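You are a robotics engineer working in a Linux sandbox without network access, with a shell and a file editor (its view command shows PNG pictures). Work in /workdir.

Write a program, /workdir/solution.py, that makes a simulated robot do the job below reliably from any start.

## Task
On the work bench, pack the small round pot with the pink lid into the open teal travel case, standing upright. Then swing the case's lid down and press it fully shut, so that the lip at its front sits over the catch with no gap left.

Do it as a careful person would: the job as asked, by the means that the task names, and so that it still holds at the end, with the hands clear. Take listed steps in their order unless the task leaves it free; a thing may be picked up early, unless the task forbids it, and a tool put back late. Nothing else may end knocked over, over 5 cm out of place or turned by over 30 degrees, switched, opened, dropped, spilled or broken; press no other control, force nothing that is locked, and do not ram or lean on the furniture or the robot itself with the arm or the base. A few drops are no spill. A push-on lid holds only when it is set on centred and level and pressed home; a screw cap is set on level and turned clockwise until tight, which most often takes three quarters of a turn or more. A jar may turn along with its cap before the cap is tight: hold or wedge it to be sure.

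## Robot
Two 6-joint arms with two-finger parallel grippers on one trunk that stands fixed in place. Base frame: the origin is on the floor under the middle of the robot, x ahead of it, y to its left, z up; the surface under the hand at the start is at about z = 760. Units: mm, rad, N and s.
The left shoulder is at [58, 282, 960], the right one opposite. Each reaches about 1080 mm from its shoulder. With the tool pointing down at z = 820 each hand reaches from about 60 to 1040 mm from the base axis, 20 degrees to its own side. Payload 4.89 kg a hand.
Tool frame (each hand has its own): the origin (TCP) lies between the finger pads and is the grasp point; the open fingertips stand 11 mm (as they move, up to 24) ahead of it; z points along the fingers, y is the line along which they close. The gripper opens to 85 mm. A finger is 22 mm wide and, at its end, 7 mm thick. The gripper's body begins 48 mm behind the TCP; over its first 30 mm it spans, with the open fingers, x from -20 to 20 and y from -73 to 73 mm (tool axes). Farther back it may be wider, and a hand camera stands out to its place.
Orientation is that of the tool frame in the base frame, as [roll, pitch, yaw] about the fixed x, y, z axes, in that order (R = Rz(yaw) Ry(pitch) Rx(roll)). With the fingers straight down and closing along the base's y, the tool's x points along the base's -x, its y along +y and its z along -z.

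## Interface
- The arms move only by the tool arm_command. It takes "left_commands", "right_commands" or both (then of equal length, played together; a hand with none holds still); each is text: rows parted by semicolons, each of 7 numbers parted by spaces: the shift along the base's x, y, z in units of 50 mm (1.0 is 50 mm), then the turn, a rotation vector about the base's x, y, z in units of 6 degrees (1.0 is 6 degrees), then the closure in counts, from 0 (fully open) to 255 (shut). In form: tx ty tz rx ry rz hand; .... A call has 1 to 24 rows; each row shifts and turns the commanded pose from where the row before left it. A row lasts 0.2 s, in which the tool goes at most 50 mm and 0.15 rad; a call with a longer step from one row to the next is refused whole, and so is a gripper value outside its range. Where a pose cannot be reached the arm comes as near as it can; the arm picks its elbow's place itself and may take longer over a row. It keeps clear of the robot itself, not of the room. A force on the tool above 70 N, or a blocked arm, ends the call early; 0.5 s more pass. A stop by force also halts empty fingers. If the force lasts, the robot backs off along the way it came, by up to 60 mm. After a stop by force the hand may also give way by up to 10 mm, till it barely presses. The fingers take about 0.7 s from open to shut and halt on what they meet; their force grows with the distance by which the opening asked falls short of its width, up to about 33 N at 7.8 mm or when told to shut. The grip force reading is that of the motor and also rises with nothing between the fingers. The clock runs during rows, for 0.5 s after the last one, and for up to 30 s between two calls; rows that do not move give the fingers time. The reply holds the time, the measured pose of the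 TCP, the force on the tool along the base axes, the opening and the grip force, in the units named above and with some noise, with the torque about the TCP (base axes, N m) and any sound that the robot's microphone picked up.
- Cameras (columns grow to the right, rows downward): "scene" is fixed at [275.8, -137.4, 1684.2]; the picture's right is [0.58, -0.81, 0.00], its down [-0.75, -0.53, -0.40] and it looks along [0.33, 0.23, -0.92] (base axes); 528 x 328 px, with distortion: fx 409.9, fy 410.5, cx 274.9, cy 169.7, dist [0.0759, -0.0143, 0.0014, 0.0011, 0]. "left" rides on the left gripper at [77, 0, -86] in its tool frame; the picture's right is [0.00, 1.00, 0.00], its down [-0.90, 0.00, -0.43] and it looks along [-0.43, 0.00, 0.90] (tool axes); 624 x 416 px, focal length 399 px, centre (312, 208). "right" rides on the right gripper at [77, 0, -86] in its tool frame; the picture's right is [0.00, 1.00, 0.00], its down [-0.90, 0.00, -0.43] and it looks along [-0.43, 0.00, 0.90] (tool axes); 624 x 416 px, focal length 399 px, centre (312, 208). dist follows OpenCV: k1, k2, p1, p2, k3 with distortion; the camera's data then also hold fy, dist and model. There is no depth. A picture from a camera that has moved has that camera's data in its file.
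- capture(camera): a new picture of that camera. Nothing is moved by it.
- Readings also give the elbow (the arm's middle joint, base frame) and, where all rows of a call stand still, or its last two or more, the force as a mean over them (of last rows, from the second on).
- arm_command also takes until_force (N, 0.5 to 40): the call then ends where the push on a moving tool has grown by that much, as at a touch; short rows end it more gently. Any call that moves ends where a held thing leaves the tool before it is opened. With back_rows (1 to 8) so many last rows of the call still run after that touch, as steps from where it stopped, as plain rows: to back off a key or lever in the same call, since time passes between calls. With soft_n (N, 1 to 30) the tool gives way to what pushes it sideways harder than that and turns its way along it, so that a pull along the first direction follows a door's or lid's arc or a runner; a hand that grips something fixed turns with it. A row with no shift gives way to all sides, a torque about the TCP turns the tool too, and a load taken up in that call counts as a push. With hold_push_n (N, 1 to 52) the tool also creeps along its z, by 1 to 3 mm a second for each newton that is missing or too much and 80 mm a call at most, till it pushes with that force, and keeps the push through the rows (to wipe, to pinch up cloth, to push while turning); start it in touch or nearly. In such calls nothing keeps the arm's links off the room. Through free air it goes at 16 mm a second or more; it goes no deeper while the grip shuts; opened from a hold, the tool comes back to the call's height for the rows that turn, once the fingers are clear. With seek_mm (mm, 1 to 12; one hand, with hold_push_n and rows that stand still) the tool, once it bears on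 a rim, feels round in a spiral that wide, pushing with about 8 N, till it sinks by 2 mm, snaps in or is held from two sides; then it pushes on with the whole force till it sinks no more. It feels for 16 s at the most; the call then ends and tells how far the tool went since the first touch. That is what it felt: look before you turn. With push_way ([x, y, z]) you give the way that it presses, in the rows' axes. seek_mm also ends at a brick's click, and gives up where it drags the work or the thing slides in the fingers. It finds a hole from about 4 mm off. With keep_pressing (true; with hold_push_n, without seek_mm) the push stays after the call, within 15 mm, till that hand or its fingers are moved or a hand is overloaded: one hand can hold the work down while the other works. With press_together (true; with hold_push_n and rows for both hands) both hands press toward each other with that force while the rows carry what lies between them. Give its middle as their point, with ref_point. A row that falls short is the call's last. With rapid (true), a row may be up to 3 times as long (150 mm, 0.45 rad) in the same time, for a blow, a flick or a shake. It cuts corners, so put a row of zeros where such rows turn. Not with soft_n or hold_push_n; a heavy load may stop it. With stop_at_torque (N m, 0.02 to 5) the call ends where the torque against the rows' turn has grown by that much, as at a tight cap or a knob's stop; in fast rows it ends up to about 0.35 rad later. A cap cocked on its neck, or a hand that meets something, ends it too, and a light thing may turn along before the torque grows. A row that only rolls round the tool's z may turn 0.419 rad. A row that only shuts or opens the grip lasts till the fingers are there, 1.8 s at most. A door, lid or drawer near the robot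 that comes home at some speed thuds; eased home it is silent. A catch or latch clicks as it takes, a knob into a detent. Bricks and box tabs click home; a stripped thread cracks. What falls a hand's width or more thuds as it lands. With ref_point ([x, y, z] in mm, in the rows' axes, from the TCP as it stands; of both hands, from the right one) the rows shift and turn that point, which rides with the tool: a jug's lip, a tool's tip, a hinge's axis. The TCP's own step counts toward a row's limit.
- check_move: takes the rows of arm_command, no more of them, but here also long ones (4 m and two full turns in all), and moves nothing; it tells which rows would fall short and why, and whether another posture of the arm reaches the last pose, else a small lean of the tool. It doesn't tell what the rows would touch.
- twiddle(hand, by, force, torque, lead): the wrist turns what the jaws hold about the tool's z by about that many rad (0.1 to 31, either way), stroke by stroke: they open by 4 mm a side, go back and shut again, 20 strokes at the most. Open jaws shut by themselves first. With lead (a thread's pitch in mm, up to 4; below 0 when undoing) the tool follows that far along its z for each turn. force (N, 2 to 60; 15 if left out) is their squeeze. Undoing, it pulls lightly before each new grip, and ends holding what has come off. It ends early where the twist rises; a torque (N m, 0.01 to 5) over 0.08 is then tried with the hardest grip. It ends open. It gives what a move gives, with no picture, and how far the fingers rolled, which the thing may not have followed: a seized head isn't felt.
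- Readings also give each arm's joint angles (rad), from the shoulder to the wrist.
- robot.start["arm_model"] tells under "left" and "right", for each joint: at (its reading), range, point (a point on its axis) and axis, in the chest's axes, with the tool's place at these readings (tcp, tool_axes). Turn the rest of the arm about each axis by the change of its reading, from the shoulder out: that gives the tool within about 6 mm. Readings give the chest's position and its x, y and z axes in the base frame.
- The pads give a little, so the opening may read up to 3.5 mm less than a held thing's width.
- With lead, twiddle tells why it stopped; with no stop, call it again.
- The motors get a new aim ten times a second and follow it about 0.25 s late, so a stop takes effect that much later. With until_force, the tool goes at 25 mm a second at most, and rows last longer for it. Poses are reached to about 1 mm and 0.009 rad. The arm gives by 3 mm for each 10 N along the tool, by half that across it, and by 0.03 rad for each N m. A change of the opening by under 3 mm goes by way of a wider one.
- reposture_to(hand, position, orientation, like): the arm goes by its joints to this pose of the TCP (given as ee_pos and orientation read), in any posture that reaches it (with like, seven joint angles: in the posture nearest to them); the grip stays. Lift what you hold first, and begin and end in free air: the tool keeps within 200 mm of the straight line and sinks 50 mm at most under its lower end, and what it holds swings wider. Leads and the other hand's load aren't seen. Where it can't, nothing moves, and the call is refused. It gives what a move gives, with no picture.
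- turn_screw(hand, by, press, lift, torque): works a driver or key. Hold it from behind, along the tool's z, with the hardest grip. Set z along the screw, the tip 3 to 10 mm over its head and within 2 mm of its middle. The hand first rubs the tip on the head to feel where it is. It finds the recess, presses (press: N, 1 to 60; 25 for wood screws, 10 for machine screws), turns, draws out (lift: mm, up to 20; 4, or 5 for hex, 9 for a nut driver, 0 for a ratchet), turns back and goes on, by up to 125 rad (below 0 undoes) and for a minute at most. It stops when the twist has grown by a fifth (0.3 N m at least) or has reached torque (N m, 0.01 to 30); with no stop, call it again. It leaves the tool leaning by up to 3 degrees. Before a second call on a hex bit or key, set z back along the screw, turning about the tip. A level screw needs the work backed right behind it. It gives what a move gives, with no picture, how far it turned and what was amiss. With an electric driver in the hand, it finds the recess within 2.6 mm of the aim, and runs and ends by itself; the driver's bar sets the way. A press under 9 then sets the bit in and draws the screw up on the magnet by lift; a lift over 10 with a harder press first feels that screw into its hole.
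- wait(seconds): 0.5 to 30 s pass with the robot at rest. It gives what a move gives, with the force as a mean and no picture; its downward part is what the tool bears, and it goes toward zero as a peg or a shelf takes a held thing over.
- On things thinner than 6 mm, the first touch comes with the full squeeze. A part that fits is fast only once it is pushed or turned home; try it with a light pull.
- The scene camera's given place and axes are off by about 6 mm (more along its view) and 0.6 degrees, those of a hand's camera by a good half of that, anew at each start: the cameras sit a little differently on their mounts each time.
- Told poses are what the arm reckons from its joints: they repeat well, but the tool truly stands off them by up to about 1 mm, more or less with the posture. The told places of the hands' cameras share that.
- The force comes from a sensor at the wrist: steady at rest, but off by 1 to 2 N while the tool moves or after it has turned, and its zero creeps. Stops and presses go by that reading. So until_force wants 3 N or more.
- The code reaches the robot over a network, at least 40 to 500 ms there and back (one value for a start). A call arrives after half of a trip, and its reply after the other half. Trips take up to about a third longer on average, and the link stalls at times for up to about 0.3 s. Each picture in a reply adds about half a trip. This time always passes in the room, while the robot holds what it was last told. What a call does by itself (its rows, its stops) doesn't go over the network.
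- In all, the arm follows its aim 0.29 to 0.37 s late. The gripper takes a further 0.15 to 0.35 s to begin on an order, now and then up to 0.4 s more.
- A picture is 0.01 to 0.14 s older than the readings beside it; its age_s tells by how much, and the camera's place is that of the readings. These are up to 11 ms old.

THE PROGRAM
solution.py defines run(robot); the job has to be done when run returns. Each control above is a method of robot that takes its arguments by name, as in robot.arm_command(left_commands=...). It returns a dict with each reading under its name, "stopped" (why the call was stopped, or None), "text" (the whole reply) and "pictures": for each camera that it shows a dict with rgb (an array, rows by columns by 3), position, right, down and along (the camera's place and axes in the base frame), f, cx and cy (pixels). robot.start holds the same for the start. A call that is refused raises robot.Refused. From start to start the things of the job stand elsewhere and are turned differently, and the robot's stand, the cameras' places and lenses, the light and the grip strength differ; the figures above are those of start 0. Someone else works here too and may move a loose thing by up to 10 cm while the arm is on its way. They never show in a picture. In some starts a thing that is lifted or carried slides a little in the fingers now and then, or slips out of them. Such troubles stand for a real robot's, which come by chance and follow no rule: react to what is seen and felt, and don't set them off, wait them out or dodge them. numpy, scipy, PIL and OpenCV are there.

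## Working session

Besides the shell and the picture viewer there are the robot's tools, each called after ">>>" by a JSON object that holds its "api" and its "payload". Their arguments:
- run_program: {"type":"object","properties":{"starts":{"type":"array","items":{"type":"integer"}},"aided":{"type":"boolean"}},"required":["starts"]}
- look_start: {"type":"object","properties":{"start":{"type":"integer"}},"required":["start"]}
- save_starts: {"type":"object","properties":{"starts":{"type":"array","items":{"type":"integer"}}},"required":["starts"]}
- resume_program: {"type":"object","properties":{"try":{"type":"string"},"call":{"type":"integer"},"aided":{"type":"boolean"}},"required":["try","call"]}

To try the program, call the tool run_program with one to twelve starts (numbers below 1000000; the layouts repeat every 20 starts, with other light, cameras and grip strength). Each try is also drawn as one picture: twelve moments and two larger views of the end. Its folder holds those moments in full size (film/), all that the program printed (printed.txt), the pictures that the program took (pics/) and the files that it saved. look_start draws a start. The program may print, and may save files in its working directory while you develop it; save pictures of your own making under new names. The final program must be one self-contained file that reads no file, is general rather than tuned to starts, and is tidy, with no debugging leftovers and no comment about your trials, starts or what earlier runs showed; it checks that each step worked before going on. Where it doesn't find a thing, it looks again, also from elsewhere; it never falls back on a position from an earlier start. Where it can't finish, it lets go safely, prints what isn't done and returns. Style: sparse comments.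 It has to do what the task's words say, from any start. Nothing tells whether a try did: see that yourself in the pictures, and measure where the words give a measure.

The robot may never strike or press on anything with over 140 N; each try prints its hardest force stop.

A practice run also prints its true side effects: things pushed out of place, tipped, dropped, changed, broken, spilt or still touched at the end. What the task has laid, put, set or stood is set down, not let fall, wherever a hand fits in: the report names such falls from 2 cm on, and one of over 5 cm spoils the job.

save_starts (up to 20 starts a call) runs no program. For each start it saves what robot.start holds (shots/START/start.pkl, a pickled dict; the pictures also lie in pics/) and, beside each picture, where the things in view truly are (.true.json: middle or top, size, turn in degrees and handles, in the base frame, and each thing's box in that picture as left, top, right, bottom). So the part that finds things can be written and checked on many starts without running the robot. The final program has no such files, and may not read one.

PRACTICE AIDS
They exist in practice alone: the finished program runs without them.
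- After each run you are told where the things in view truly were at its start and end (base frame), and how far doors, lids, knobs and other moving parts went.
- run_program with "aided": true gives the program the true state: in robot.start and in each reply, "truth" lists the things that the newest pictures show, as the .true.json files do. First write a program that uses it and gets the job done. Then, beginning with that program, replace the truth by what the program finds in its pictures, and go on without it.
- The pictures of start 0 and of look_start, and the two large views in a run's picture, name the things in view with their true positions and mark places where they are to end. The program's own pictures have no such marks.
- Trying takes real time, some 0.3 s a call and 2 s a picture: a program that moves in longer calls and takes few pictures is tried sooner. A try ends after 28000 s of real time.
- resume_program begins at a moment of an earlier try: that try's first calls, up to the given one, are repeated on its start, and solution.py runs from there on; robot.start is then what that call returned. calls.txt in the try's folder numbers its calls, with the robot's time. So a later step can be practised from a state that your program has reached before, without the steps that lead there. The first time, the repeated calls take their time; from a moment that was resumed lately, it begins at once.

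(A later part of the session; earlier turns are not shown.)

View /workdir/runs/009_start100/film.png

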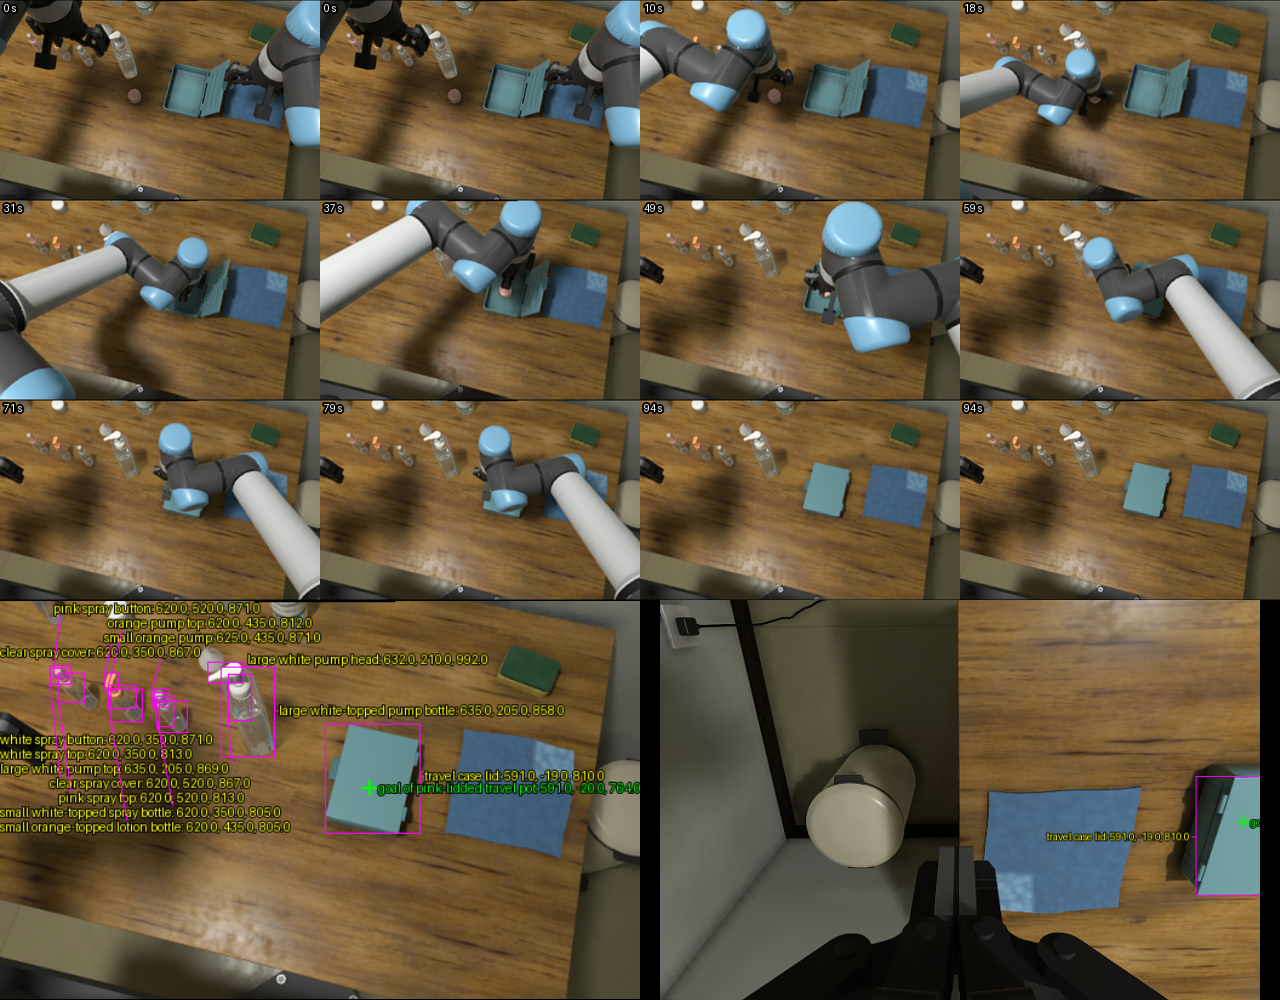

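>>> {"api": "run_program", "payload": {"starts": [101,102,103,104,105,106,107,108,109,110]}}

```text
start 101: the program ran to its end; ended at 113 s after 58 calls; force stops 0; side effects: none; picture: runs/010_start101/film.png
truly, at the start (base frame, mm): pink-lidded travel pot middle [480.0, 51.0, 777.0], turned 180.0 degrees; case top [540.0, -119.0, 764.0], turned -180.0 degrees; travel case lid middle [540.0, -206.0, 872.0], turned to 108.0 degrees (shut 0.0, open 108.0); large white pump head middle [631.0, 160.0, 992.0], slid to -0.0 (shut 0.0, open 14.0); large white pump top middle [635.0, 155.0, 869.0], turned -146.0 degrees; travel case snap lip middle [540.0, -220.0, 935.0], slid to -0.0 (shut 0.0, open 2.0); large white-topped pump bottle middle [635.0, 155.0, 858.0], turned -146.0 degrees; white spray button middle [620.0, 300.0, 871.0], slid to -0.0 (shut 0.0, open 5.0); clear spray cover middle [620.0, 300.0, 867.0], turned 165.0 degrees; blue cleaning cloth middle [643.0, -312.0, 763.0], its own corners [[538.0, -214.0, 763.0], [542.0, -411.0, 763.0], [741.0, -407.0, 763.0], [736.0, -210.0, 764.0]], 100% lying open; white spray top middle [620.0, 300.0, 813.0], turned 165.0 degrees; small orange pump middle [625.0, 385.0, 871.0], slid to -0.0 (shut 0.0, open 6.0); pink pot lid middle [480.0, 51.0, 791.0], turned 180.0 degrees; small white-topped spray bottle middle [620.0, 300.0, 805.0], turned 165.0 degrees; orange pump top middle [620.0, 385.0, 812.0], turned 4.0 degrees; sponge middle [870.0, -300.0, 776.0]
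truly, at the end (base frame, mm): pink-lidded travel pot middle [537.0, -117.0, 781.0], turned 89.0 degrees; case top [540.0, -119.0, 764.0], turned -180.0 degrees; travel case lid middle [540.0, -118.0, 810.0], turned to -0.0 degrees (shut 0.0, open 108.0); small orange pump middle [625.0, 385.0, 871.0], slid to -0.0 (shut 0.0, open 6.0); large white pump head middle [631.0, 160.0, 992.0], slid to -0.0 (shut 0.0, open 14.0); white spray button middle [620.0, 300.0, 871.0], slid to -0.0 (shut 0.0, open 5.0); clear spray cover middle [620.0, 300.0, 867.0], turned 165.0 degrees; pink spray button middle [620.0, 470.0, 871.0], slid to -0.0 (shut 0.0, open 5.0); clear spray cover middle [620.0, 470.0, 867.0], turned -170.0 degrees; orange pump top middle [620.0, 385.0, 812.0], turned 4.0 degrees; white spray top middle [620.0, 300.0, 813.0], turned 165.0 degrees; pink spray top middle [620.0, 470.0, 813.0], turned -170.0 degrees; large white pump top middle [635.0, 155.0, 869.0], turned -146.0 degrees; small orange-topped lotion bottle middle [620.0, 385.0, 805.0], turned 4.0 degrees; small white-topped spray bottle middle [620.0, 300.0, 805.0], turned 165.0 degrees; small pink-topped spray bottle middle [620.0, 470.0, 805.0], turned -170.0 degrees
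truly, parts that move: travel case lid turns from 0 (shut) to 108 (open) degrees: 108 at the start, -0 to 108 on the way, -0 at the end; large white pump head slides from 0 (shut) to 14 (open) mm: -0 at the start, -0 to -0 on the way, -0 at the end; travel case snap lip slides from 0 (shut) to 2 (open) mm: -0 at the start, -0 to 0.5 on the way, 0 at the end; white spray button slides from 0 (shut) to 5 (open) mm: -0 at the start, -0 to -0 on the way, -0 at the end; small orange pump slides from 0 (shut) to 6 (open) mm: -0 at the start, -0 to -0 on the way, -0 at the end; pink spray button slides from 0 (shut) to 5 (open) mm: -0 at the start, -0 to -0 on the way, -0 at the end

start 102: the program ran to its end; ended at 98 s after 58 calls; force stops 0; side effects: none; picture: runs/010_start102/film.png
truly, at the start (base frame, mm): case top [499.0, -50.0, 764.0], turned -170.0 degrees; travel case lid middle [514.0, -136.0, 872.0], turned to 108.0 degrees (shut 0.0, open 108.0); large white pump head middle [632.0, 210.0, 992.0], slid to -0.0 (shut 0.0, open 14.0); large white pump top middle [635.0, 205.0, 869.0], turned -146.0 degrees; travel case snap lip middle [517.0, -150.0, 935.0], slid to -0.0 (shut 0.0, open 2.0); large white-topped pump bottle middle [635.0, 205.0, 858.0], turned -146.0 degrees; blue cleaning cloth middle [642.0, -262.0, 763.0], its own corners [[538.0, -164.0, 763.0], [542.0, -361.0, 763.0], [741.0, -357.0, 763.0], [736.0, -160.0, 764.0]], 100% lying open; white spray button middle [620.0, 350.0, 871.0], slid to -0.0 (shut 0.0, open 5.0); clear spray cover middle [620.0, 350.0, 867.0], turned 165.0 degrees; pink pot lid middle [450.0, 150.0, 791.0], turned 180.0 degrees; white spray top middle [620.0, 350.0, 813.0], turned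 165.0 degrees; sponge middle [870.0, -250.0, 776.0]; small white-topped spray bottle middle [620.0, 350.0, 805.0], turned 165.0 degrees; small orange pump middle [625.0, 435.0, 871.0], slid to -0.0 (shut 0.0, open 6.0); travel case middle [499.0, -50.0, 784.0], turned -170.0 degrees; green screw cap middle [890.0, 210.0, 930.0], turned -90.0 degrees
truly, at the end (base frame, mm): pink-lidded travel pot middle [494.0, -49.0, 781.0], turned 100.0 degrees; case top [499.0, -50.0, 764.0], turned -170.0 degrees; travel case lid middle [499.0, -49.0, 810.0], turned to -0.0 degrees (shut 0.0, open 108.0); large white pump head middle [632.0, 210.0, 992.0], slid to -0.0 (shut 0.0, open 14.0); white spray button middle [620.0, 350.0, 871.0], slid to -0.0 (shut 0.0, open 5.0); clear spray cover middle [620.0, 350.0, 867.0], turned 165.0 degrees; small orange pump middle [625.0, 435.0, 871.0], slid to -0.0 (shut 0.0, open 6.0); large white pump top middle [635.0, 205.0, 869.0], turned -146.0 degrees; white spray top middle [620.0, 350.0, 813.0], turned 165.0 degrees; orange pump top middle [620.0, 435.0, 812.0], turned 4.0 degrees; pink spray top middle [620.0, 520.0, 813.0], turned -170.0 degrees; small white-topped spray bottle middle [620.0, 350.0, 805.0], turned 165.0 degrees; small orange-topped lotion bottle middle [620.0, 435.0, 805.0], turned 4.0 degrees; large white-topped pump bottle middle [635.0, 205.0, 858.0], turned -146.0 degrees; small pink-topped spray bottle middle [620.0, 520.0, 805.0], turned -170.0 degrees
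truly, parts that move: travel case lid turns from 0 (shut) to 108 (open) degrees: 108 at the start, -0 to 108 on the way, -0 at the end; large white pump head slides from 0 (shut) to 14 (open) mm: -0 at the start, -0 to -0 on the way, -0 at the end; travel case snap lip slides from 0 (shut) to 2 (open) mm: -0 at the start, -0 to 0.3 on the way, 0 at the end; white spray button slides from 0 (shut) to 5 (open) mm: -0 at the start, -0 to -0 on the way, -0 at the end; small orange pump slides from 0 (shut) to 6 (open) mm: -0 at the start, -0 to -0 on the way, -0 at the end

start 103: the program ran to its end; ended at 102 s after 58 calls; force stops 0; side effects: none; picture: runs/010_start103/film.png
truly, at the start (base frame, mm): pink-lidded travel pot middle [480.0, 160.0, 777.0], turned 180.0 degrees; case top [540.0, -10.0, 764.0], turned 180.0 degrees; travel case lid middle [540.0, -97.0, 872.0], turned to 108.0 degrees (shut 0.0, open 108.0); large white pump head middle [632.0, 260.0, 992.0], slid to -0.0 (shut 0.0, open 14.0); large white pump top middle [635.0, 255.0, 869.0], turned -146.0 degrees; travel case snap lip middle [540.0, -112.0, 935.0], slid to -0.0 (shut 0.0, open 2.0); white spray button middle [620.0, 400.0, 871.0], slid to -0.0 (shut 0.0, open 5.0); clear spray cover middle [620.0, 400.0, 867.0], turned 165.0 degrees; white spray top middle [620.0, 400.0, 813.0], turned 165.0 degrees; large white-topped pump bottle middle [635.0, 255.0, 858.0], turned -146.0 degrees; small orange pump middle [626.0, 485.0, 871.0], slid to -0.0 (shut 0.0, open 6.0); orange pump top middle [620.0, 485.0, 812.0], turned 4.0 degrees; small white-topped spray bottle middle [620.0, 400.0, 805.0], turned 165.0 degrees; pink spray button middle [620.0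, 570.0, 871.0], slid to -0.0 (shut 0.0, open 5.0); white screw cap middle [900.0, 380.0, 930.0], turned -96.0 degrees; clear spray cover middle [620.0, 570.0, 867.0], turned -170.0 degrees
truly, at the end (base frame, mm): pink-lidded travel pot middle [540.0, -9.0, 781.0], turned 90.0 degrees; case top [540.0, -10.0, 764.0], turned 180.0 degrees; travel case lid middle [540.0, -9.0, 810.0], turned to -0.0 degrees (shut 0.0, open 108.0); large white pump head middle [632.0, 260.0, 992.0], slid to -0.0 (shut 0.0, open 14.0); large white pump top middle [635.0, 255.0, 869.0], turned -146.0 degrees; small orange pump middle [626.0, 485.0, 871.0], slid to -0.0 (shut 0.0, open 6.0); white spray top middle [620.0, 400.0, 813.0], turned 165.0 degrees; orange pump top middle [620.0, 485.0, 812.0], turned 4.0 degrees; large white-topped pump bottle middle [635.0, 255.0, 858.0], turned -146.0 degrees; small white-topped spray bottle middle [620.0, 400.0, 805.0], turned 165.0 degrees; pink spray top middle [620.0, 570.0, 813.0], turned -170.0 degrees; small orange-topped lotion bottle middle [620.0, 485.0, 805.0], turned 4.0 degrees; small pink-topped spray bottle middle [620.0, 570.0, 805.0], turned -170.0 degrees
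truly, parts that move: travel case lid turns from 0 (shut) to 108 (open) degrees: 108 at the start, -0 to 108 on the way, -0 at the end; large white pump head slides from 0 (shut) to 14 (open) mm: -0 at the start, -0 to -0 on the way, -0 at the end; travel case snap lip slides from 0 (shut) to 2 (open) mm: -0 at the start, -0 to 0.3 on the way, 0 at the end; white spray button slides from 0 (shut) to 5 (open) mm: -0 at the start, -0 to -0 on the way, -0 at the end; small orange pump slides from 0 (shut) to 6 (open) mm: -0 at the start, -0 to -0 on the way, -0 at the end; pink spray button slides from 0 (shut) to 5 (open) mm: -0 at the start, -0 to -0 on the way, -0 at the end

start 104: the program ran to its end; ended at 94 s after 58 calls; force stops 0; side effects: none; picture: runs/010_start104/film.png
truly, at the start (base frame, mm): case top [469.0, -70.0, 764.0], turned -180.0 degrees; travel case lid middle [469.0, -157.0, 872.0], turned to 108.0 degrees (shut 0.0, open 108.0); large white pump head middle [631.0, 160.0, 992.0], slid to -0.0 (shut 0.0, open 14.0); large white pump top middle [635.0, 155.0, 869.0], turned -146.0 degrees; travel case snap lip middle [469.0, -171.0, 935.0], slid to -0.0 (shut 0.0, open 2.0); white spray button middle [620.0, 300.0, 871.0], slid to -0.0 (shut 0.0, open 5.0); clear spray cover middle [620.0, 300.0, 867.0], turned 165.0 degrees; large white-topped pump bottle middle [635.0, 155.0, 858.0], turned -146.0 degrees; white spray top middle [620.0, 300.0, 813.0], turned 165.0 degrees; small orange pump middle [625.0, 385.0, 871.0], slid to -0.0 (shut 0.0, open 6.0); orange pump top middle [620.0, 385.0, 812.0], turned 4.0 degrees; small white-topped spray bottle middle [620.0, 300.0, 805.0], turned 165.0 degrees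; green screw cap middle [890.0, 160.0, 930.0], turned -90.0 degrees; white screw cap middle [900.0, 280.0, 930.0], turned -96.0 degrees; pink spray button middle [620.0, 470.0, 871.0], slid to -0.0 (shut 0.0, open 5.0); clear spray cover middle [620.0, 470.0, 867.0], turned -170.0 degrees
truly, at the end (base frame, mm): pink-lidded travel pot middle [469.0, -67.0, 781.0], turned 89.0 degrees; case top [469.0, -70.0, 764.0], turned -180.0 degrees; travel case lid middle [469.0, -68.0, 810.0], turned to -0.0 degrees (shut 0.0, open 108.0); small orange pump middle [625.0, 385.0, 871.0], slid to -0.0 (shut 0.0, open 6.0); large white pump head middle [631.0, 160.0, 992.0], slid to -0.0 (shut 0.0, open 14.0); white spray button middle [620.0, 300.0, 871.0], slid to -0.0 (shut 0.0, open 5.0); pink spray button middle [620.0, 470.0, 871.0], slid to -0.0 (shut 0.0, open 5.0); clear spray cover middle [620.0, 470.0, 867.0], turned -170.0 degrees; orange pump top middle [620.0, 385.0, 812.0], turned 4.0 degrees; white spray top middle [620.0, 300.0, 813.0], turned 165.0 degrees; pink spray top middle [620.0, 470.0, 813.0], turned -170.0 degrees; large white pump top middle [635.0, 155.0, 869.0], turned -146.0 degrees; small orange-topped lotion bottle middle [620.0, 385.0, 805.0], turned 4.0 degrees; small white-topped spray bottle middle [620.0, 300.0, 805.0], turned 165.0 degrees; small pink-topped spray bottle middle [620.0, 470.0, 805.0], turned -170.0 degrees; large white-topped pump bottle middle [635.0, 155.0, 858.0], turned -146.0 degrees
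truly, parts that move: travel case lid turns from 0 (shut) to 108 (open) degrees: 108 at the start, -0 to 108 on the way, -0 at the end; large white pump head slides from 0 (shut) to 14 (open) mm: -0 at the start, -0 to -0 on the way, -0 at the end; travel case snap lip slides from 0 (shut) to 2 (open) mm: -0 at the start, -0 to 0.4 on the way, 0 at the end; white spray button slides from 0 (shut) to 5 (open) mm: -0 at the start, -0 to -0 on the way, -0 at the end; small orange pump slides from 0 (shut) to 6 (open) mm: -0 at the start, -0 to -0 on the way, -0 at the end; pink spray button slides from 0 (shut) to 5 (open) mm: -0 at the start, -0 to -0 on the way, -0 at the end

start 105: the program ran to its end; ended at 113 s after 60 calls; force stops 0; side effects: none; picture: runs/010_start105/film.png
truly, at the start (base frame, mm): pink-lidded travel pot middle [480.0, 183.0, 777.0], turned 180.0 degrees; case top [544.0, -38.0, 764.0], turned -170.0 degrees; travel case lid middle [560.0, -124.0, 872.0], turned to 108.0 degrees (shut 0.0, open 108.0); large white pump head middle [632.0, 210.0, 992.0], slid to -0.0 (shut 0.0, open 14.0); travel case snap lip middle [562.0, -138.0, 935.0], slid to -0.0 (shut 0.0, open 2.0); large white pump top middle [635.0, 205.0, 869.0], turned -146.0 degrees; blue cleaning cloth middle [642.0, -262.0, 763.0], its own corners [[538.0, -164.0, 763.0], [542.0, -361.0, 763.0], [741.0, -357.0, 763.0], [736.0, -160.0, 764.0]], 100% lying open; large white-topped pump bottle middle [635.0, 205.0, 858.0], turned -146.0 degrees; white spray button middle [620.0, 350.0, 871.0], slid to -0.0 (shut 0.0, open 5.0); clear spray cover middle [620.0, 350.0, 867.0], turned 165.0 degrees; white spray top middle [620.0, 350.0, 813.0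], turned 165.0 degrees; pink pot lid middle [480.0, 183.0, 791.0], turned 180.0 degrees; travel case middle [544.0, -38.0, 784.0], turned -170.0 degrees; small orange pump middle [625.0, 435.0, 871.0], slid to -0.0 (shut 0.0, open 6.0); small white-topped spray bottle middle [620.0, 350.0, 805.0], turned 165.0 degrees; orange pump top middle [620.0, 435.0, 812.0], turned 4.0 degrees
truly, at the end (base frame, mm): pink-lidded travel pot middle [542.0, -31.0, 781.0], turned 101.0 degrees; case top [544.0, -38.0, 764.0], turned -170.0 degrees; travel case lid middle [544.0, -37.0, 810.0], turned to -0.0 degrees (shut 0.0, open 108.0); large white pump head middle [632.0, 210.0, 992.0], slid to -0.0 (shut 0.0, open 14.0); white spray button middle [620.0, 350.0, 871.0], slid to -0.0 (shut 0.0, open 5.0); clear spray cover middle [620.0, 350.0, 867.0], turned 165.0 degrees; small orange pump middle [625.0, 435.0, 871.0], slid to -0.0 (shut 0.0, open 6.0); large white pump top middle [635.0, 205.0, 869.0], turned -146.0 degrees; white spray top middle [620.0, 350.0, 813.0], turned 165.0 degrees; orange pump top middle [620.0, 435.0, 812.0], turned 4.0 degrees; small white-topped spray bottle middle [620.0, 350.0, 805.0], turned 165.0 degrees; small orange-topped lotion bottle middle [620.0, 435.0, 805.0], turned 4.0 degrees; large white-topped pump bottle middle [635.0, 205.0, 858.0], turned -146.0 degrees
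truly, parts that move: travel case lid turns from 0 (shut) to 108 (open) degrees: 108 at the start, -0 to 108 on the way, -0 at the end; large white pump head slides from 0 (shut) to 14 (open) mm: -0 at the start, -0 to -0 on the way, -0 at the end; travel case snap lip slides from 0 (shut) to 2 (open) mm: -0 at the start, -0 to 0.3 on the way, 0 at the end; white spray button slides from 0 (shut) to 5 (open) mm: -0 at the start, -0 to -0 on the way, -0 at the end; small orange pump slides from 0 (shut) to 6 (open) mm: -0 at the start, -0 to -0 on the way, -0 at the end; pink spray button slides from 0 (shut) to 5 (open) mm: -0 at the start, -0 to -0 on the way, -0 at the end

start 106: the program ran to its end; ended at 99 s after 58 calls; force stops 0; side effects: none; picture: runs/010_start106/film.png
truly, at the start (base frame, mm): case top [342.0, -93.0, 764.0], turned 172.0 degrees; travel case lid middle [331.0, -179.0, 872.0], turned to 108.0 degrees (shut 0.0, open 108.0); large white pump head middle [632.0, 160.0, 992.0], slid to -0.0 (shut 0.0, open 14.0); large white pump top middle [635.0, 155.0, 869.0], turned -146.0 degrees; large white-topped pump bottle middle [635.0, 155.0, 858.0], turned -146.0 degrees; white spray button middle [620.0, 300.0, 871.0], slid to -0.0 (shut 0.0, open 5.0); clear spray cover middle [620.0, 300.0, 867.0], turned 165.0 degrees; travel case snap lip middle [329.0, -194.0, 935.0], slid to -0.0 (shut 0.0, open 2.0); blue cleaning cloth middle [642.0, -312.0, 763.0], its own corners [[538.0, -214.0, 763.0], [542.0, -411.0, 763.0], [741.0, -407.0, 763.0], [736.0, -210.0, 764.0]], 100% lying open; white spray top middle [620.0, 300.0, 813.0], turned 165.0 degrees; small orange pump middle [625.0, 385.0, 871.0], slid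 to -0.0 (shut 0.0, open 6.0); small white-topped spray bottle middle [620.0, 300.0, 805.0], turned 165.0 degrees; orange pump top middle [620.0, 385.0, 812.0], turned 4.0 degrees; green screw cap middle [890.0, 160.0, 930.0], turned -90.0 degrees; small orange-topped lotion bottle middle [620.0, 385.0, 805.0], turned 4.0 degrees; pink spray button middle [620.0, 470.0, 871.0], slid to -0.0 (shut 0.0, open 5.0)
truly, at the end (base frame, mm): pink-lidded travel pot middle [344.0, -95.0, 781.0], turned 82.0 degrees; case top [342.0, -93.0, 764.0], turned 173.0 degrees; travel case lid middle [342.0, -92.0, 810.0], turned to -0.0 degrees (shut 0.0, open 108.0); small orange pump middle [625.0, 385.0, 871.0], slid to -0.0 (shut 0.0, open 6.0); large white pump head middle [632.0, 160.0, 992.0], slid to -0.0 (shut 0.0, open 14.0); orange pump top middle [620.0, 385.0, 812.0], turned 4.0 degrees; white spray top middle [620.0, 300.0, 813.0], turned 165.0 degrees; large white pump top middle [635.0, 155.0, 869.0], turned -146.0 degrees; white pot lid middle [565.0, 470.0, 791.0], turned 180.0 degrees; small orange-topped lotion bottle middle [620.0, 385.0, 805.0], turned 4.0 degrees; small white-topped spray bottle middle [620.0, 300.0, 805.0], turned 165.0 degrees; small pink-topped spray bottle middle [620.0, 470.0, 805.0], turned -170.0 degrees; large white-topped pump bottle middle [635.0, 155.0, 858.0], turned -146.0 degrees; blue cleaning cloth middle [642.0, -312.0, 763.0], its own corners [[538.0, -214.0, 763.0], [542.0, -411.0, 763.0], [741.0, -407.0, 763.0], [736.0, -210.0, 764.0]], 100% lying open
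truly, parts that move: travel case lid turns from 0 (shut) to 108 (open) degrees: 108 at the start, -0 to 108 on the way, -0 at the end; large white pump head slides from 0 (shut) to 14 (open) mm: -0 at the start, -0 to -0 on the way, -0 at the end; white spray button slides from 0 (shut) to 5 (open) mm: -0 at the start, -0 to -0 on the way, -0 at the end; travel case snap lip slides from 0 (shut) to 2 (open) mm: -0 at the start, -0 to 0.2 on the way, 0 at the end; small orange pump slides from 0 (shut) to 6 (open) mm: -0 at the start, -0 to -0 on the way, -0 at the end; pink spray button slides from 0 (shut) to 5 (open) mm: -0 at the start, -0 to -0 on the way, -0 at the end

start 107: the program ran to its end; ended at 100 s after 58 calls; force stops 0; side effects: none; picture: runs/010_start107/film.png
truly, at the start (base frame, mm): pink-lidded travel pot middle [480.0, 190.0, 777.0], turned 180.0 degrees; case top [540.0, 20.0, 764.0], turned 180.0 degrees; travel case lid middle [540.0, -67.0, 872.0], turned to 108.0 degrees (shut 0.0, open 108.0); large white pump head middle [632.0, 210.0, 992.0], slid to -0.0 (shut 0.0, open 14.0); travel case snap lip middle [540.0, -82.0, 935.0], slid to -0.0 (shut 0.0, open 2.0); large white pump top middle [635.0, 205.0, 869.0], turned -146.0 degrees; white spray button middle [620.0, 350.0, 871.0], slid to -0.0 (shut 0.0, open 5.0); clear spray cover middle [620.0, 350.0, 867.0], turned 165.0 degrees; small orange pump middle [625.0, 435.0, 871.0], slid to -0.0 (shut 0.0, open 6.0); white spray top middle [620.0, 350.0, 813.0], turned 165.0 degrees; orange pump top middle [620.0, 435.0, 812.0], turned 4.0 degrees; large white-topped pump bottle middle [635.0, 205.0, 858.0], turned -146.0 degrees; pink spray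 button middle [620.0, 520.0, 871.0], slid to -0.0 (shut 0.0, open 5.0); clear spray cover middle [620.0, 520.0, 867.0], turned -170.0 degrees; small white-topped spray bottle middle [620.0, 350.0, 805.0], turned 165.0 degrees; white screw cap middle [900.0, 330.0, 930.0], turned -96.0 degrees
truly, at the end (base frame, mm): pink-lidded travel pot middle [535.0, 16.0, 781.0], turned 90.0 degrees; case top [540.0, 20.0, 764.0], turned -180.0 degrees; travel case lid middle [540.0, 21.0, 810.0], turned to -0.0 degrees (shut 0.0, open 108.0); large white pump head middle [632.0, 210.0, 992.0], slid to -0.0 (shut 0.0, open 14.0); white spray button middle [620.0, 350.0, 871.0], slid to -0.0 (shut 0.0, open 5.0); clear spray cover middle [620.0, 350.0, 867.0], turned 165.0 degrees; small orange pump middle [625.0, 435.0, 871.0], slid to -0.0 (shut 0.0, open 6.0); large white pump top middle [635.0, 205.0, 869.0], turned -146.0 degrees; white spray top middle [620.0, 350.0, 813.0], turned 165.0 degrees; orange pump top middle [620.0, 435.0, 812.0], turned 4.0 degrees; pink spray button middle [620.0, 520.0, 871.0], slid to -0.0 (shut 0.0, open 5.0); clear spray cover middle [620.0, 520.0, 867.0], turned -170.0 degrees; pink spray top middle [620.0, 520.0, 813.0], turned -170.0 degrees; small white-topped spray bottle middle [620.0, 350.0, 805.0], turned 165.0 degrees; small orange-topped lotion bottle middle [620.0, 435.0, 805.0], turned 4.0 degrees; large white-topped pump bottle middle [635.0, 205.0, 858.0], turned -146.0 degrees
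truly, parts that move: travel case lid turns from 0 (shut) to 108 (open) degrees: 108 at the start, -0 to 108 on the way, -0 at the end; large white pump head slides from 0 (shut) to 14 (open) mm: -0 at the start, -0 to -0 on the way, -0 at the end; travel case snap lip slides from 0 (shut) to 2 (open) mm: -0 at the start, -0 to 0.3 on the way, 0 at the end; white spray button slides from 0 (shut) to 5 (open) mm: -0 at the start, -0 to -0 on the way, -0 at the end; small orange pump slides from 0 (shut) to 6 (open) mm: -0 at the start, -0 to -0 on the way, -0 at the end; pink spray button slides from 0 (shut) to 5 (open) mm: -0 at the start, -0 to -0 on the way, -0 at the end

start 108: the program ran to its end; ended at 98 s after 58 calls; force stops 0; side effects: none; picture: runs/010_start108/film.png
truly, at the start (base frame, mm): pink-lidded travel pot middle [435.0, 150.0, 777.0], turned 180.0 degrees; case top [495.0, -20.0, 764.0], turned 180.0 degrees; travel case lid middle [495.0, -107.0, 872.0], turned to 108.0 degrees (shut 0.0, open 108.0); large white pump head middle [632.0, 210.0, 992.0], slid to -0.0 (shut 0.0, open 14.0); travel case snap lip middle [495.0, -122.0, 935.0], slid to -0.0 (shut 0.0, open 2.0); large white pump top middle [635.0, 205.0, 869.0], turned -146.0 degrees; white spray button middle [620.0, 350.0, 871.0], slid to -0.0 (shut 0.0, open 5.0); large white-topped pump bottle middle [635.0, 205.0, 858.0], turned -146.0 degrees; clear spray cover middle [620.0, 350.0, 867.0], turned 165.0 degrees; white spray top middle [620.0, 350.0, 813.0], turned 165.0 degrees; blue cleaning cloth middle [642.0, -262.0, 763.0], its own corners [[538.0, -164.0, 763.0], [542.0, -361.0, 763.0], [741.0, -357.0, 763.0], [736.0, -160.0, 764.0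]], 100% lying open; pink pot lid middle [435.0, 150.0, 791.0], turned 180.0 degrees; small orange pump middle [625.0, 435.0, 871.0], slid to -0.0 (shut 0.0, open 6.0); small white-topped spray bottle middle [620.0, 350.0, 805.0], turned 165.0 degrees; orange pump top middle [620.0, 435.0, 812.0], turned 4.0 degrees; travel case middle [495.0, -20.0, 784.0], turned 180.0 degrees
truly, at the end (base frame, mm): pink-lidded travel pot middle [493.0, -21.0, 781.0], turned 89.0 degrees; case top [495.0, -20.0, 764.0], turned -180.0 degrees; travel case lid middle [495.0, -19.0, 810.0], turned to -0.0 degrees (shut 0.0, open 108.0); large white pump head middle [632.0, 210.0, 992.0], slid to -0.0 (shut 0.0, open 14.0); white spray button middle [620.0, 350.0, 871.0], slid to -0.0 (shut 0.0, open 5.0); clear spray cover middle [620.0, 350.0, 867.0], turned 165.0 degrees; small orange pump middle [625.0, 435.0, 871.0], slid to -0.0 (shut 0.0, open 6.0); large white pump top middle [635.0, 205.0, 869.0], turned -146.0 degrees; white spray top middle [620.0, 350.0, 813.0], turned 165.0 degrees; orange pump top middle [620.0, 435.0, 812.0], turned 4.0 degrees; pink spray button middle [620.0, 520.0, 871.0], slid to -0.0 (shut 0.0, open 5.0); clear spray cover middle [620.0, 520.0, 867.0], turned -170.0 degrees; pink spray top middle [620.0, 520.0, 813.0], turned -170.0 degrees; small white-topped spray bottle middle [620.0, 350.0, 805.0], turned 165.0 degrees; small orange-topped lotion bottle middle [620.0, 435.0, 805.0], turned 4.0 degrees; large white-topped pump bottle middle [635.0, 205.0, 858.0], turned -146.0 degrees
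truly, parts that move: travel case lid turns from 0 (shut) to 108 (open) degrees: 108 at the start, -0 to 108 on the way, -0 at the end; large white pump head slides from 0 (shut) to 14 (open) mm: -0 at the start, -0 to -0 on the way, -0 at the end; travel case snap lip slides from 0 (shut) to 2 (open) mm: -0 at the start, -0 to 0.4 on the way, 0 at the end; white spray button slides from 0 (shut) to 5 (open) mm: -0 at the start, -0 to -0 on the way, -0 at the end; small orange pump slides from 0 (shut) to 6 (open) mm: -0 at the start, -0 to -0 on the way, -0 at the end; pink spray button slides from 0 (shut) to 5 (open) mm: -0 at the start, -0 to -0 on the way, -0 at the end

start 109: the program ran to its end; ended at 98 s after 58 calls; force stops 0; side effects: none; picture: runs/010_start109/film.png
truly, at the start (base frame, mm): case top [460.0, -20.0, 764.0], turned 180.0 degrees; travel case lid middle [460.0, -107.0, 872.0], turned to 108.0 degrees (shut 0.0, open 108.0); large white pump head middle [582.0, 210.0, 992.0], slid to -0.0 (shut 0.0, open 14.0); large white pump top middle [585.0, 205.0, 869.0], turned -146.0 degrees; white spray button middle [570.0, 350.0, 871.0], slid to -0.0 (shut 0.0, open 5.0); clear spray cover middle [570.0, 350.0, 867.0], turned 165.0 degrees; travel case snap lip middle [460.0, -122.0, 935.0], slid to -0.0 (shut 0.0, open 2.0); large white-topped pump bottle middle [585.0, 205.0, 858.0], turned -146.0 degrees; white spray top middle [570.0, 350.0, 813.0], turned 165.0 degrees; small orange pump middle [575.0, 435.0, 871.0], slid to -0.0 (shut 0.0, open 6.0); orange pump top middle [570.0, 435.0, 812.0], turned 4.0 degrees; green screw cap middle [840.0, 210.0, 930.0], turned -90.0 degrees; small white-topped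 spray bottle middle [570.0, 350.0, 805.0], turned 165.0 degrees; white screw cap middle [850.0, 330.0, 930.0], turned -96.0 degrees; pink spray button middle [570.0, 520.0, 871.0], slid to -0.0 (shut 0.0, open 5.0); clear spray cover middle [570.0, 520.0, 867.0], turned -170.0 degrees
truly, at the end (base frame, mm): pink-lidded travel pot middle [457.0, -21.0, 781.0], turned 89.0 degrees; case top [460.0, -20.0, 764.0], turned 180.0 degrees; travel case lid middle [460.0, -19.0, 810.0], turned to -0.0 degrees (shut 0.0, open 108.0); large white pump head middle [582.0, 210.0, 992.0], slid to -0.0 (shut 0.0, open 14.0); small orange pump middle [575.0, 435.0, 871.0], slid to -0.0 (shut 0.0, open 6.0); large white pump top middle [585.0, 205.0, 869.0], turned -146.0 degrees; white spray top middle [570.0, 350.0, 813.0], turned 165.0 degrees; orange pump top middle [570.0, 435.0, 812.0], turned 4.0 degrees; pink spray top middle [570.0, 520.0, 813.0], turned -170.0 degrees; small white-topped spray bottle middle [570.0, 350.0, 805.0], turned 165.0 degrees; small orange-topped lotion bottle middle [570.0, 435.0, 805.0], turned 4.0 degrees; large white-topped pump bottle middle [585.0, 205.0, 858.0], turned -146.0 degrees; small pink-topped spray bottle middle [570.0, 520.0, 805.0], turned -170.0 degrees; blue cleaning cloth middle [592.0, -262.0, 763.0], its own corners [[488.0, -164.0, 763.0], [492.0, -361.0, 763.0], [691.0, -357.0, 763.0], [686.0, -160.0, 764.0]], 100% lying open; white pot lid middle [670.0, 520.0, 791.0], turned 180.0 degrees
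truly, parts that move: travel case lid turns from 0 (shut) to 108 (open) degrees: 108 at the start, -0 to 108 on the way, -0 at the end; large white pump head slides from 0 (shut) to 14 (open) mm: -0 at the start, -0 to -0 on the way, -0 at the end; white spray button slides from 0 (shut) to 5 (open) mm: -0 at the start, -0 to -0 on the way, -0 at the end; travel case snap lip slides from 0 (shut) to 2 (open) mm: -0 at the start, -0 to 0.4 on the way, 0 at the end; small orange pump slides from 0 (shut) to 6 (open) mm: -0 at the start, -0 to -0 on the way, -0 at the end; pink spray button slides from 0 (shut) to 5 (open) mm: -0 at the start, -0 to -0 on the way, -0 at the end

start 110: the program ran to its end; ended at 114 s after 58 calls; force stops 0; side effects: none; picture: runs/010_start110/film.png
truly, at the start (base frame, mm): case top [450.0, 30.0, 764.0], turned 180.0 degrees; travel case lid middle [450.0, -57.0, 872.0], turned to 108.0 degrees (shut 0.0, open 108.0); large white pump head middle [582.0, 260.0, 992.0], slid to -0.0 (shut 0.0, open 14.0); large white pump top middle [585.0, 255.0, 869.0], turned -146.0 degrees; travel case snap lip middle [450.0, -71.0, 935.0], slid to -0.0 (shut 0.0, open 2.0); white spray button middle [570.0, 400.0, 871.0], slid to -0.0 (shut 0.0, open 5.0); clear spray cover middle [570.0, 400.0, 867.0], turned 165.0 degrees; large white-topped pump bottle middle [585.0, 255.0, 858.0], turned -146.0 degrees; green screw cap middle [840.0, 260.0, 930.0], turned -90.0 degrees; white screw cap middle [850.0, 380.0, 930.0], turned -96.0 degrees; white spray top middle [570.0, 400.0, 813.0], turned 165.0 degrees; small orange pump middle [576.0, 485.0, 871.0], slid to -0.0 (shut 0.0, open 6.0); orange pump top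 middle [570.0, 485.0, 812.0], turned 4.0 degrees; small white-topped spray bottle middle [570.0, 400.0, 805.0], turned 165.0 degrees; small funnel middle [710.0, 380.0, 783.0], turned 180.0 degrees; sanitiser refill bottle middle [840.0, 260.0, 848.0], turned -90.0 degrees
truly, at the end (base frame, mm): pink-lidded travel pot middle [448.0, 27.0, 781.0], turned 89.0 degrees; case top [450.0, 30.0, 764.0], turned -180.0 degrees; travel case lid middle [450.0, 31.0, 810.0], turned to -0.0 degrees (shut 0.0, open 108.0); large white pump head middle [582.0, 260.0, 992.0], slid to -0.0 (shut 0.0, open 14.0); large white pump top middle [585.0, 255.0, 869.0], turned -146.0 degrees; white spray button middle [570.0, 400.0, 871.0], slid to -0.0 (shut 0.0, open 5.0); clear spray cover middle [570.0, 400.0, 867.0], turned 165.0 degrees; small orange pump middle [576.0, 485.0, 871.0], slid to -0.0 (shut 0.0, open 6.0); white spray top middle [570.0, 400.0, 813.0], turned 165.0 degrees; orange pump top middle [570.0, 485.0, 812.0], turned 4.0 degrees; large white-topped pump bottle middle [585.0, 255.0, 858.0], turned -146.0 degrees; small white-topped spray bottle middle [570.0, 400.0, 805.0], turned 165.0 degrees; small orange-topped lotion bottle middle [570.0, 485.0, 805.0], turned 4.0 degrees; blue cleaning cloth middle [593.0, -212.0, 763.0], its own corners [[488.0, -114.0, 763.0], [492.0, -311.0, 763.0], [691.0, -307.0, 763.0], [686.0, -110.0, 764.0]], 100% lying open
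truly, parts that move: travel case lid turns from 0 (shut) to 108 (open) degrees: 108 at the start, -0 to 108 on the way, -0 at the end; large white pump head slides from 0 (shut) to 14 (open) mm: -0 at the start, -0 to -0 on the way, -0 at the end; travel case snap lip slides from 0 (shut) to 2 (open) mm: -0 at the start, -0 to 0.4 on the way, 0 at the end; white spray button slides from 0 (shut) to 5 (open) mm: -0 at the start, -0 to -0 on the way, -0 at the end; small orange pump slides from 0 (shut) to 6 (open) mm: -0 at the start, -0 to -0 on the way, -0 at the end; pink spray button slides from 0 (shut) to 5 (open) mm: -0 at the start, -0 to -0 on the way, -0 at the end
```

```bash
cd /workdir; for s in 101 102 103 104 105 106 107 108 109 110; do f=runs/010_start$s/log.txt; echo "$s: $(grep '# pot' $f | sed 's/.*# pot \([0-9]*\)[.0]* (*\(\[[^]]*\]\).*/\1\2/; s/, 778.0//' | tr '\n' ' ') $(grep '# touch' $f | awk '{print $NF}' | tr '\n' ' ') $(grep 'uf4 STOP' $f | cut -c1-40)"; done; sed -n 1,34p runs/010_start105/log.txt | cut -c1-150
```

```text
101: 1080[479.3, 52.6] 950[479.7, 52.6] 850[479.5, 52.5] 850[479.4, 52.5] 788[478.5, 52.4]  835.90 835.90 835.80 835.80  26 [43.5] l [537.4, -115.4, 792.0] F[0.0
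102: 1080[450.2, 150.4] 950[450.1, 150.1] 850[449.7, 149.5] 850[449.6, 149.7] 788[449.0, 148.9]  836.70 836.60 836.70 836.70  26 [37.0] l [494.4, -48.5, 792.4] F[0.3,
103: 1080[482.6, 160.9] 950[481.9, 160.6] 850[481.2, 160.3] 850[481.1, 159.8] 788[479.9, 159.8]  839.20 836.30 836.30 836.30  26 [38.6] l [539.8, -10.0, 791.8] F[0.0,
104: 1080[408.9, 100.1] 950[409.0, 100.2] 850[408.7, 100.2] 850[408.5, 100.4] 788[407.7, 100.4]  836.30 836.20 836.30 836.10  26 [34.3] l [468.7, -66.3, 792.5] F[-0.1
105: 1080[481.2, 183.3] 950[480.6, 183.5] 850[480.1, 183.5] 850[480.0, 183.6] 788[479.0, 183.4]  836.20 836.20 836.40 836.30  28 [44.0] l [541.9, -31.1, 792.4] F[-0.3
106: 1080[296.9, 98.7] 950[295.8, 99.2] 850[294.8, 99.3] 850[294.9, 99.0] 788[293.6, 99.1]  839.00 836.30 836.40 836.20  26 [37.9] l [343.5, -94.3, 791.7] F[0.6,
107: 1080[478.4, 190.3] 950[478.9, 190.3] 850[479.1, 190.0] 850[479.2, 190.0] 788[478.2, 189.8]  835.80 835.70 835.80 835.60  26 [37.3] l [535.5, 16.7, 791.7] F[-0.7,
108: 1080[433.8, 149.2] 950[433.8, 149.8] 850[433.6, 149.3] 850[433.7, 149.6] 788[433.1, 149.4]  836.70 836.40 836.40 836.50  26 [35.8] l [491.8, -19.8, 792.0] F[-0.1
109: 1080[399.3, 151.1] 950[399.6, 151.1] 850[399.3, 151.1] 850[399.2, 150.8] 788[398.4, 151.0]  836.50 836.30 836.40 836.30  26 [35.7] l [457.5, -19.9, 792.0] F[-0.4
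110: 1080[389.4, 201.8] 950[389.6, 201.2] 850[389.2, 200.4] 850[389.1, 200.5] 788[388.4, 200.2]  838.00 836.20 836.10 836.20  26 [43.4] l [447.8, 28.4, 792.4] F[0.4, 
1 [None] capture scene
2 [5.5] r [541.8, -313.7, 1171.1] F[2.2, -4.3, -0.8] w85.1
3 [None] capture right
4 [None] capture scene
5 [8.1] l [526.4, 192.1, 1159.1] F[-0.4, -0.1, 0.0] w85.1
6 [9.9] l [479.8, 177.0, 1079.5] F[0.3, 0.2, 0.3] w85.1
7 [11.1] l [479.9, 176.3, 1080.6] F[0.4, -0.2, 0.0] w85.1
8 [None] capture left
      # pot 1080.00 (([481.2, 183.3, 778.0], 0.20))
9 [13.5] l [480.6, 183.4, 950.1] F[0.3, -0.1, 0.4] w85.1
10 [None] capture left
      # pot 950 (([480.6, 183.5, 778.0], 0.20))
11 [15.7] l [481.2, 183.4, 850.2] F[0.0, 0.1, 0.4] w85.1
12 [None] capture left
      # pot 850 (([480.1, 183.5, 778.0], 0.19))
13 [17.4] l [480.3, 183.9, 849.6] F[0.3, 0.1, 0.2] w85.1
14 [None] capture left
      # pot 850 (([480.0, 183.6, 778.0], 0.20))
15 [19.5] l [480.1, 183.9, 849.5] F[0.3, 0.1, -0.3] w72.3
16 [23.1] l [480.3, 183.8, 788.3] F[-0.2, -0.4, 0.1] w72.3 uf5
17 [None] capture left
      # pot 788.00 (([479.0, 183.4, 778.0], 0.18))
18 [26.3] l [480.2, 183.8, 788.5] F[0.1, -0.1, 0.0] w44.2
19 [28.2] l [479.8, 183.7, 852.7] F[0.0, -0.3, -0.7] w44.2
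20 [None] capture right
      # case [541.08, -29.64, 0.19, 1.92]
21 [32.5] l [511.0, 76.2, 852.0] F[0.8, -0.9, -0.9] w44.2
22 [None] capture right
      # case [541.27, -29.62, 0.18, 1.91]
23 [34.9] l [526.2, 23.7, 852.7] F[0.7, -1.6, -1.1] w44.2
24 [None] capture right
      # case [541.37, -30.54, 0.19, 1.91]
25 [37.2] l [541.1, -30.9, 853.2] F[1.1, -1.3, -0.7] w44.2
26 [None] capture right
```

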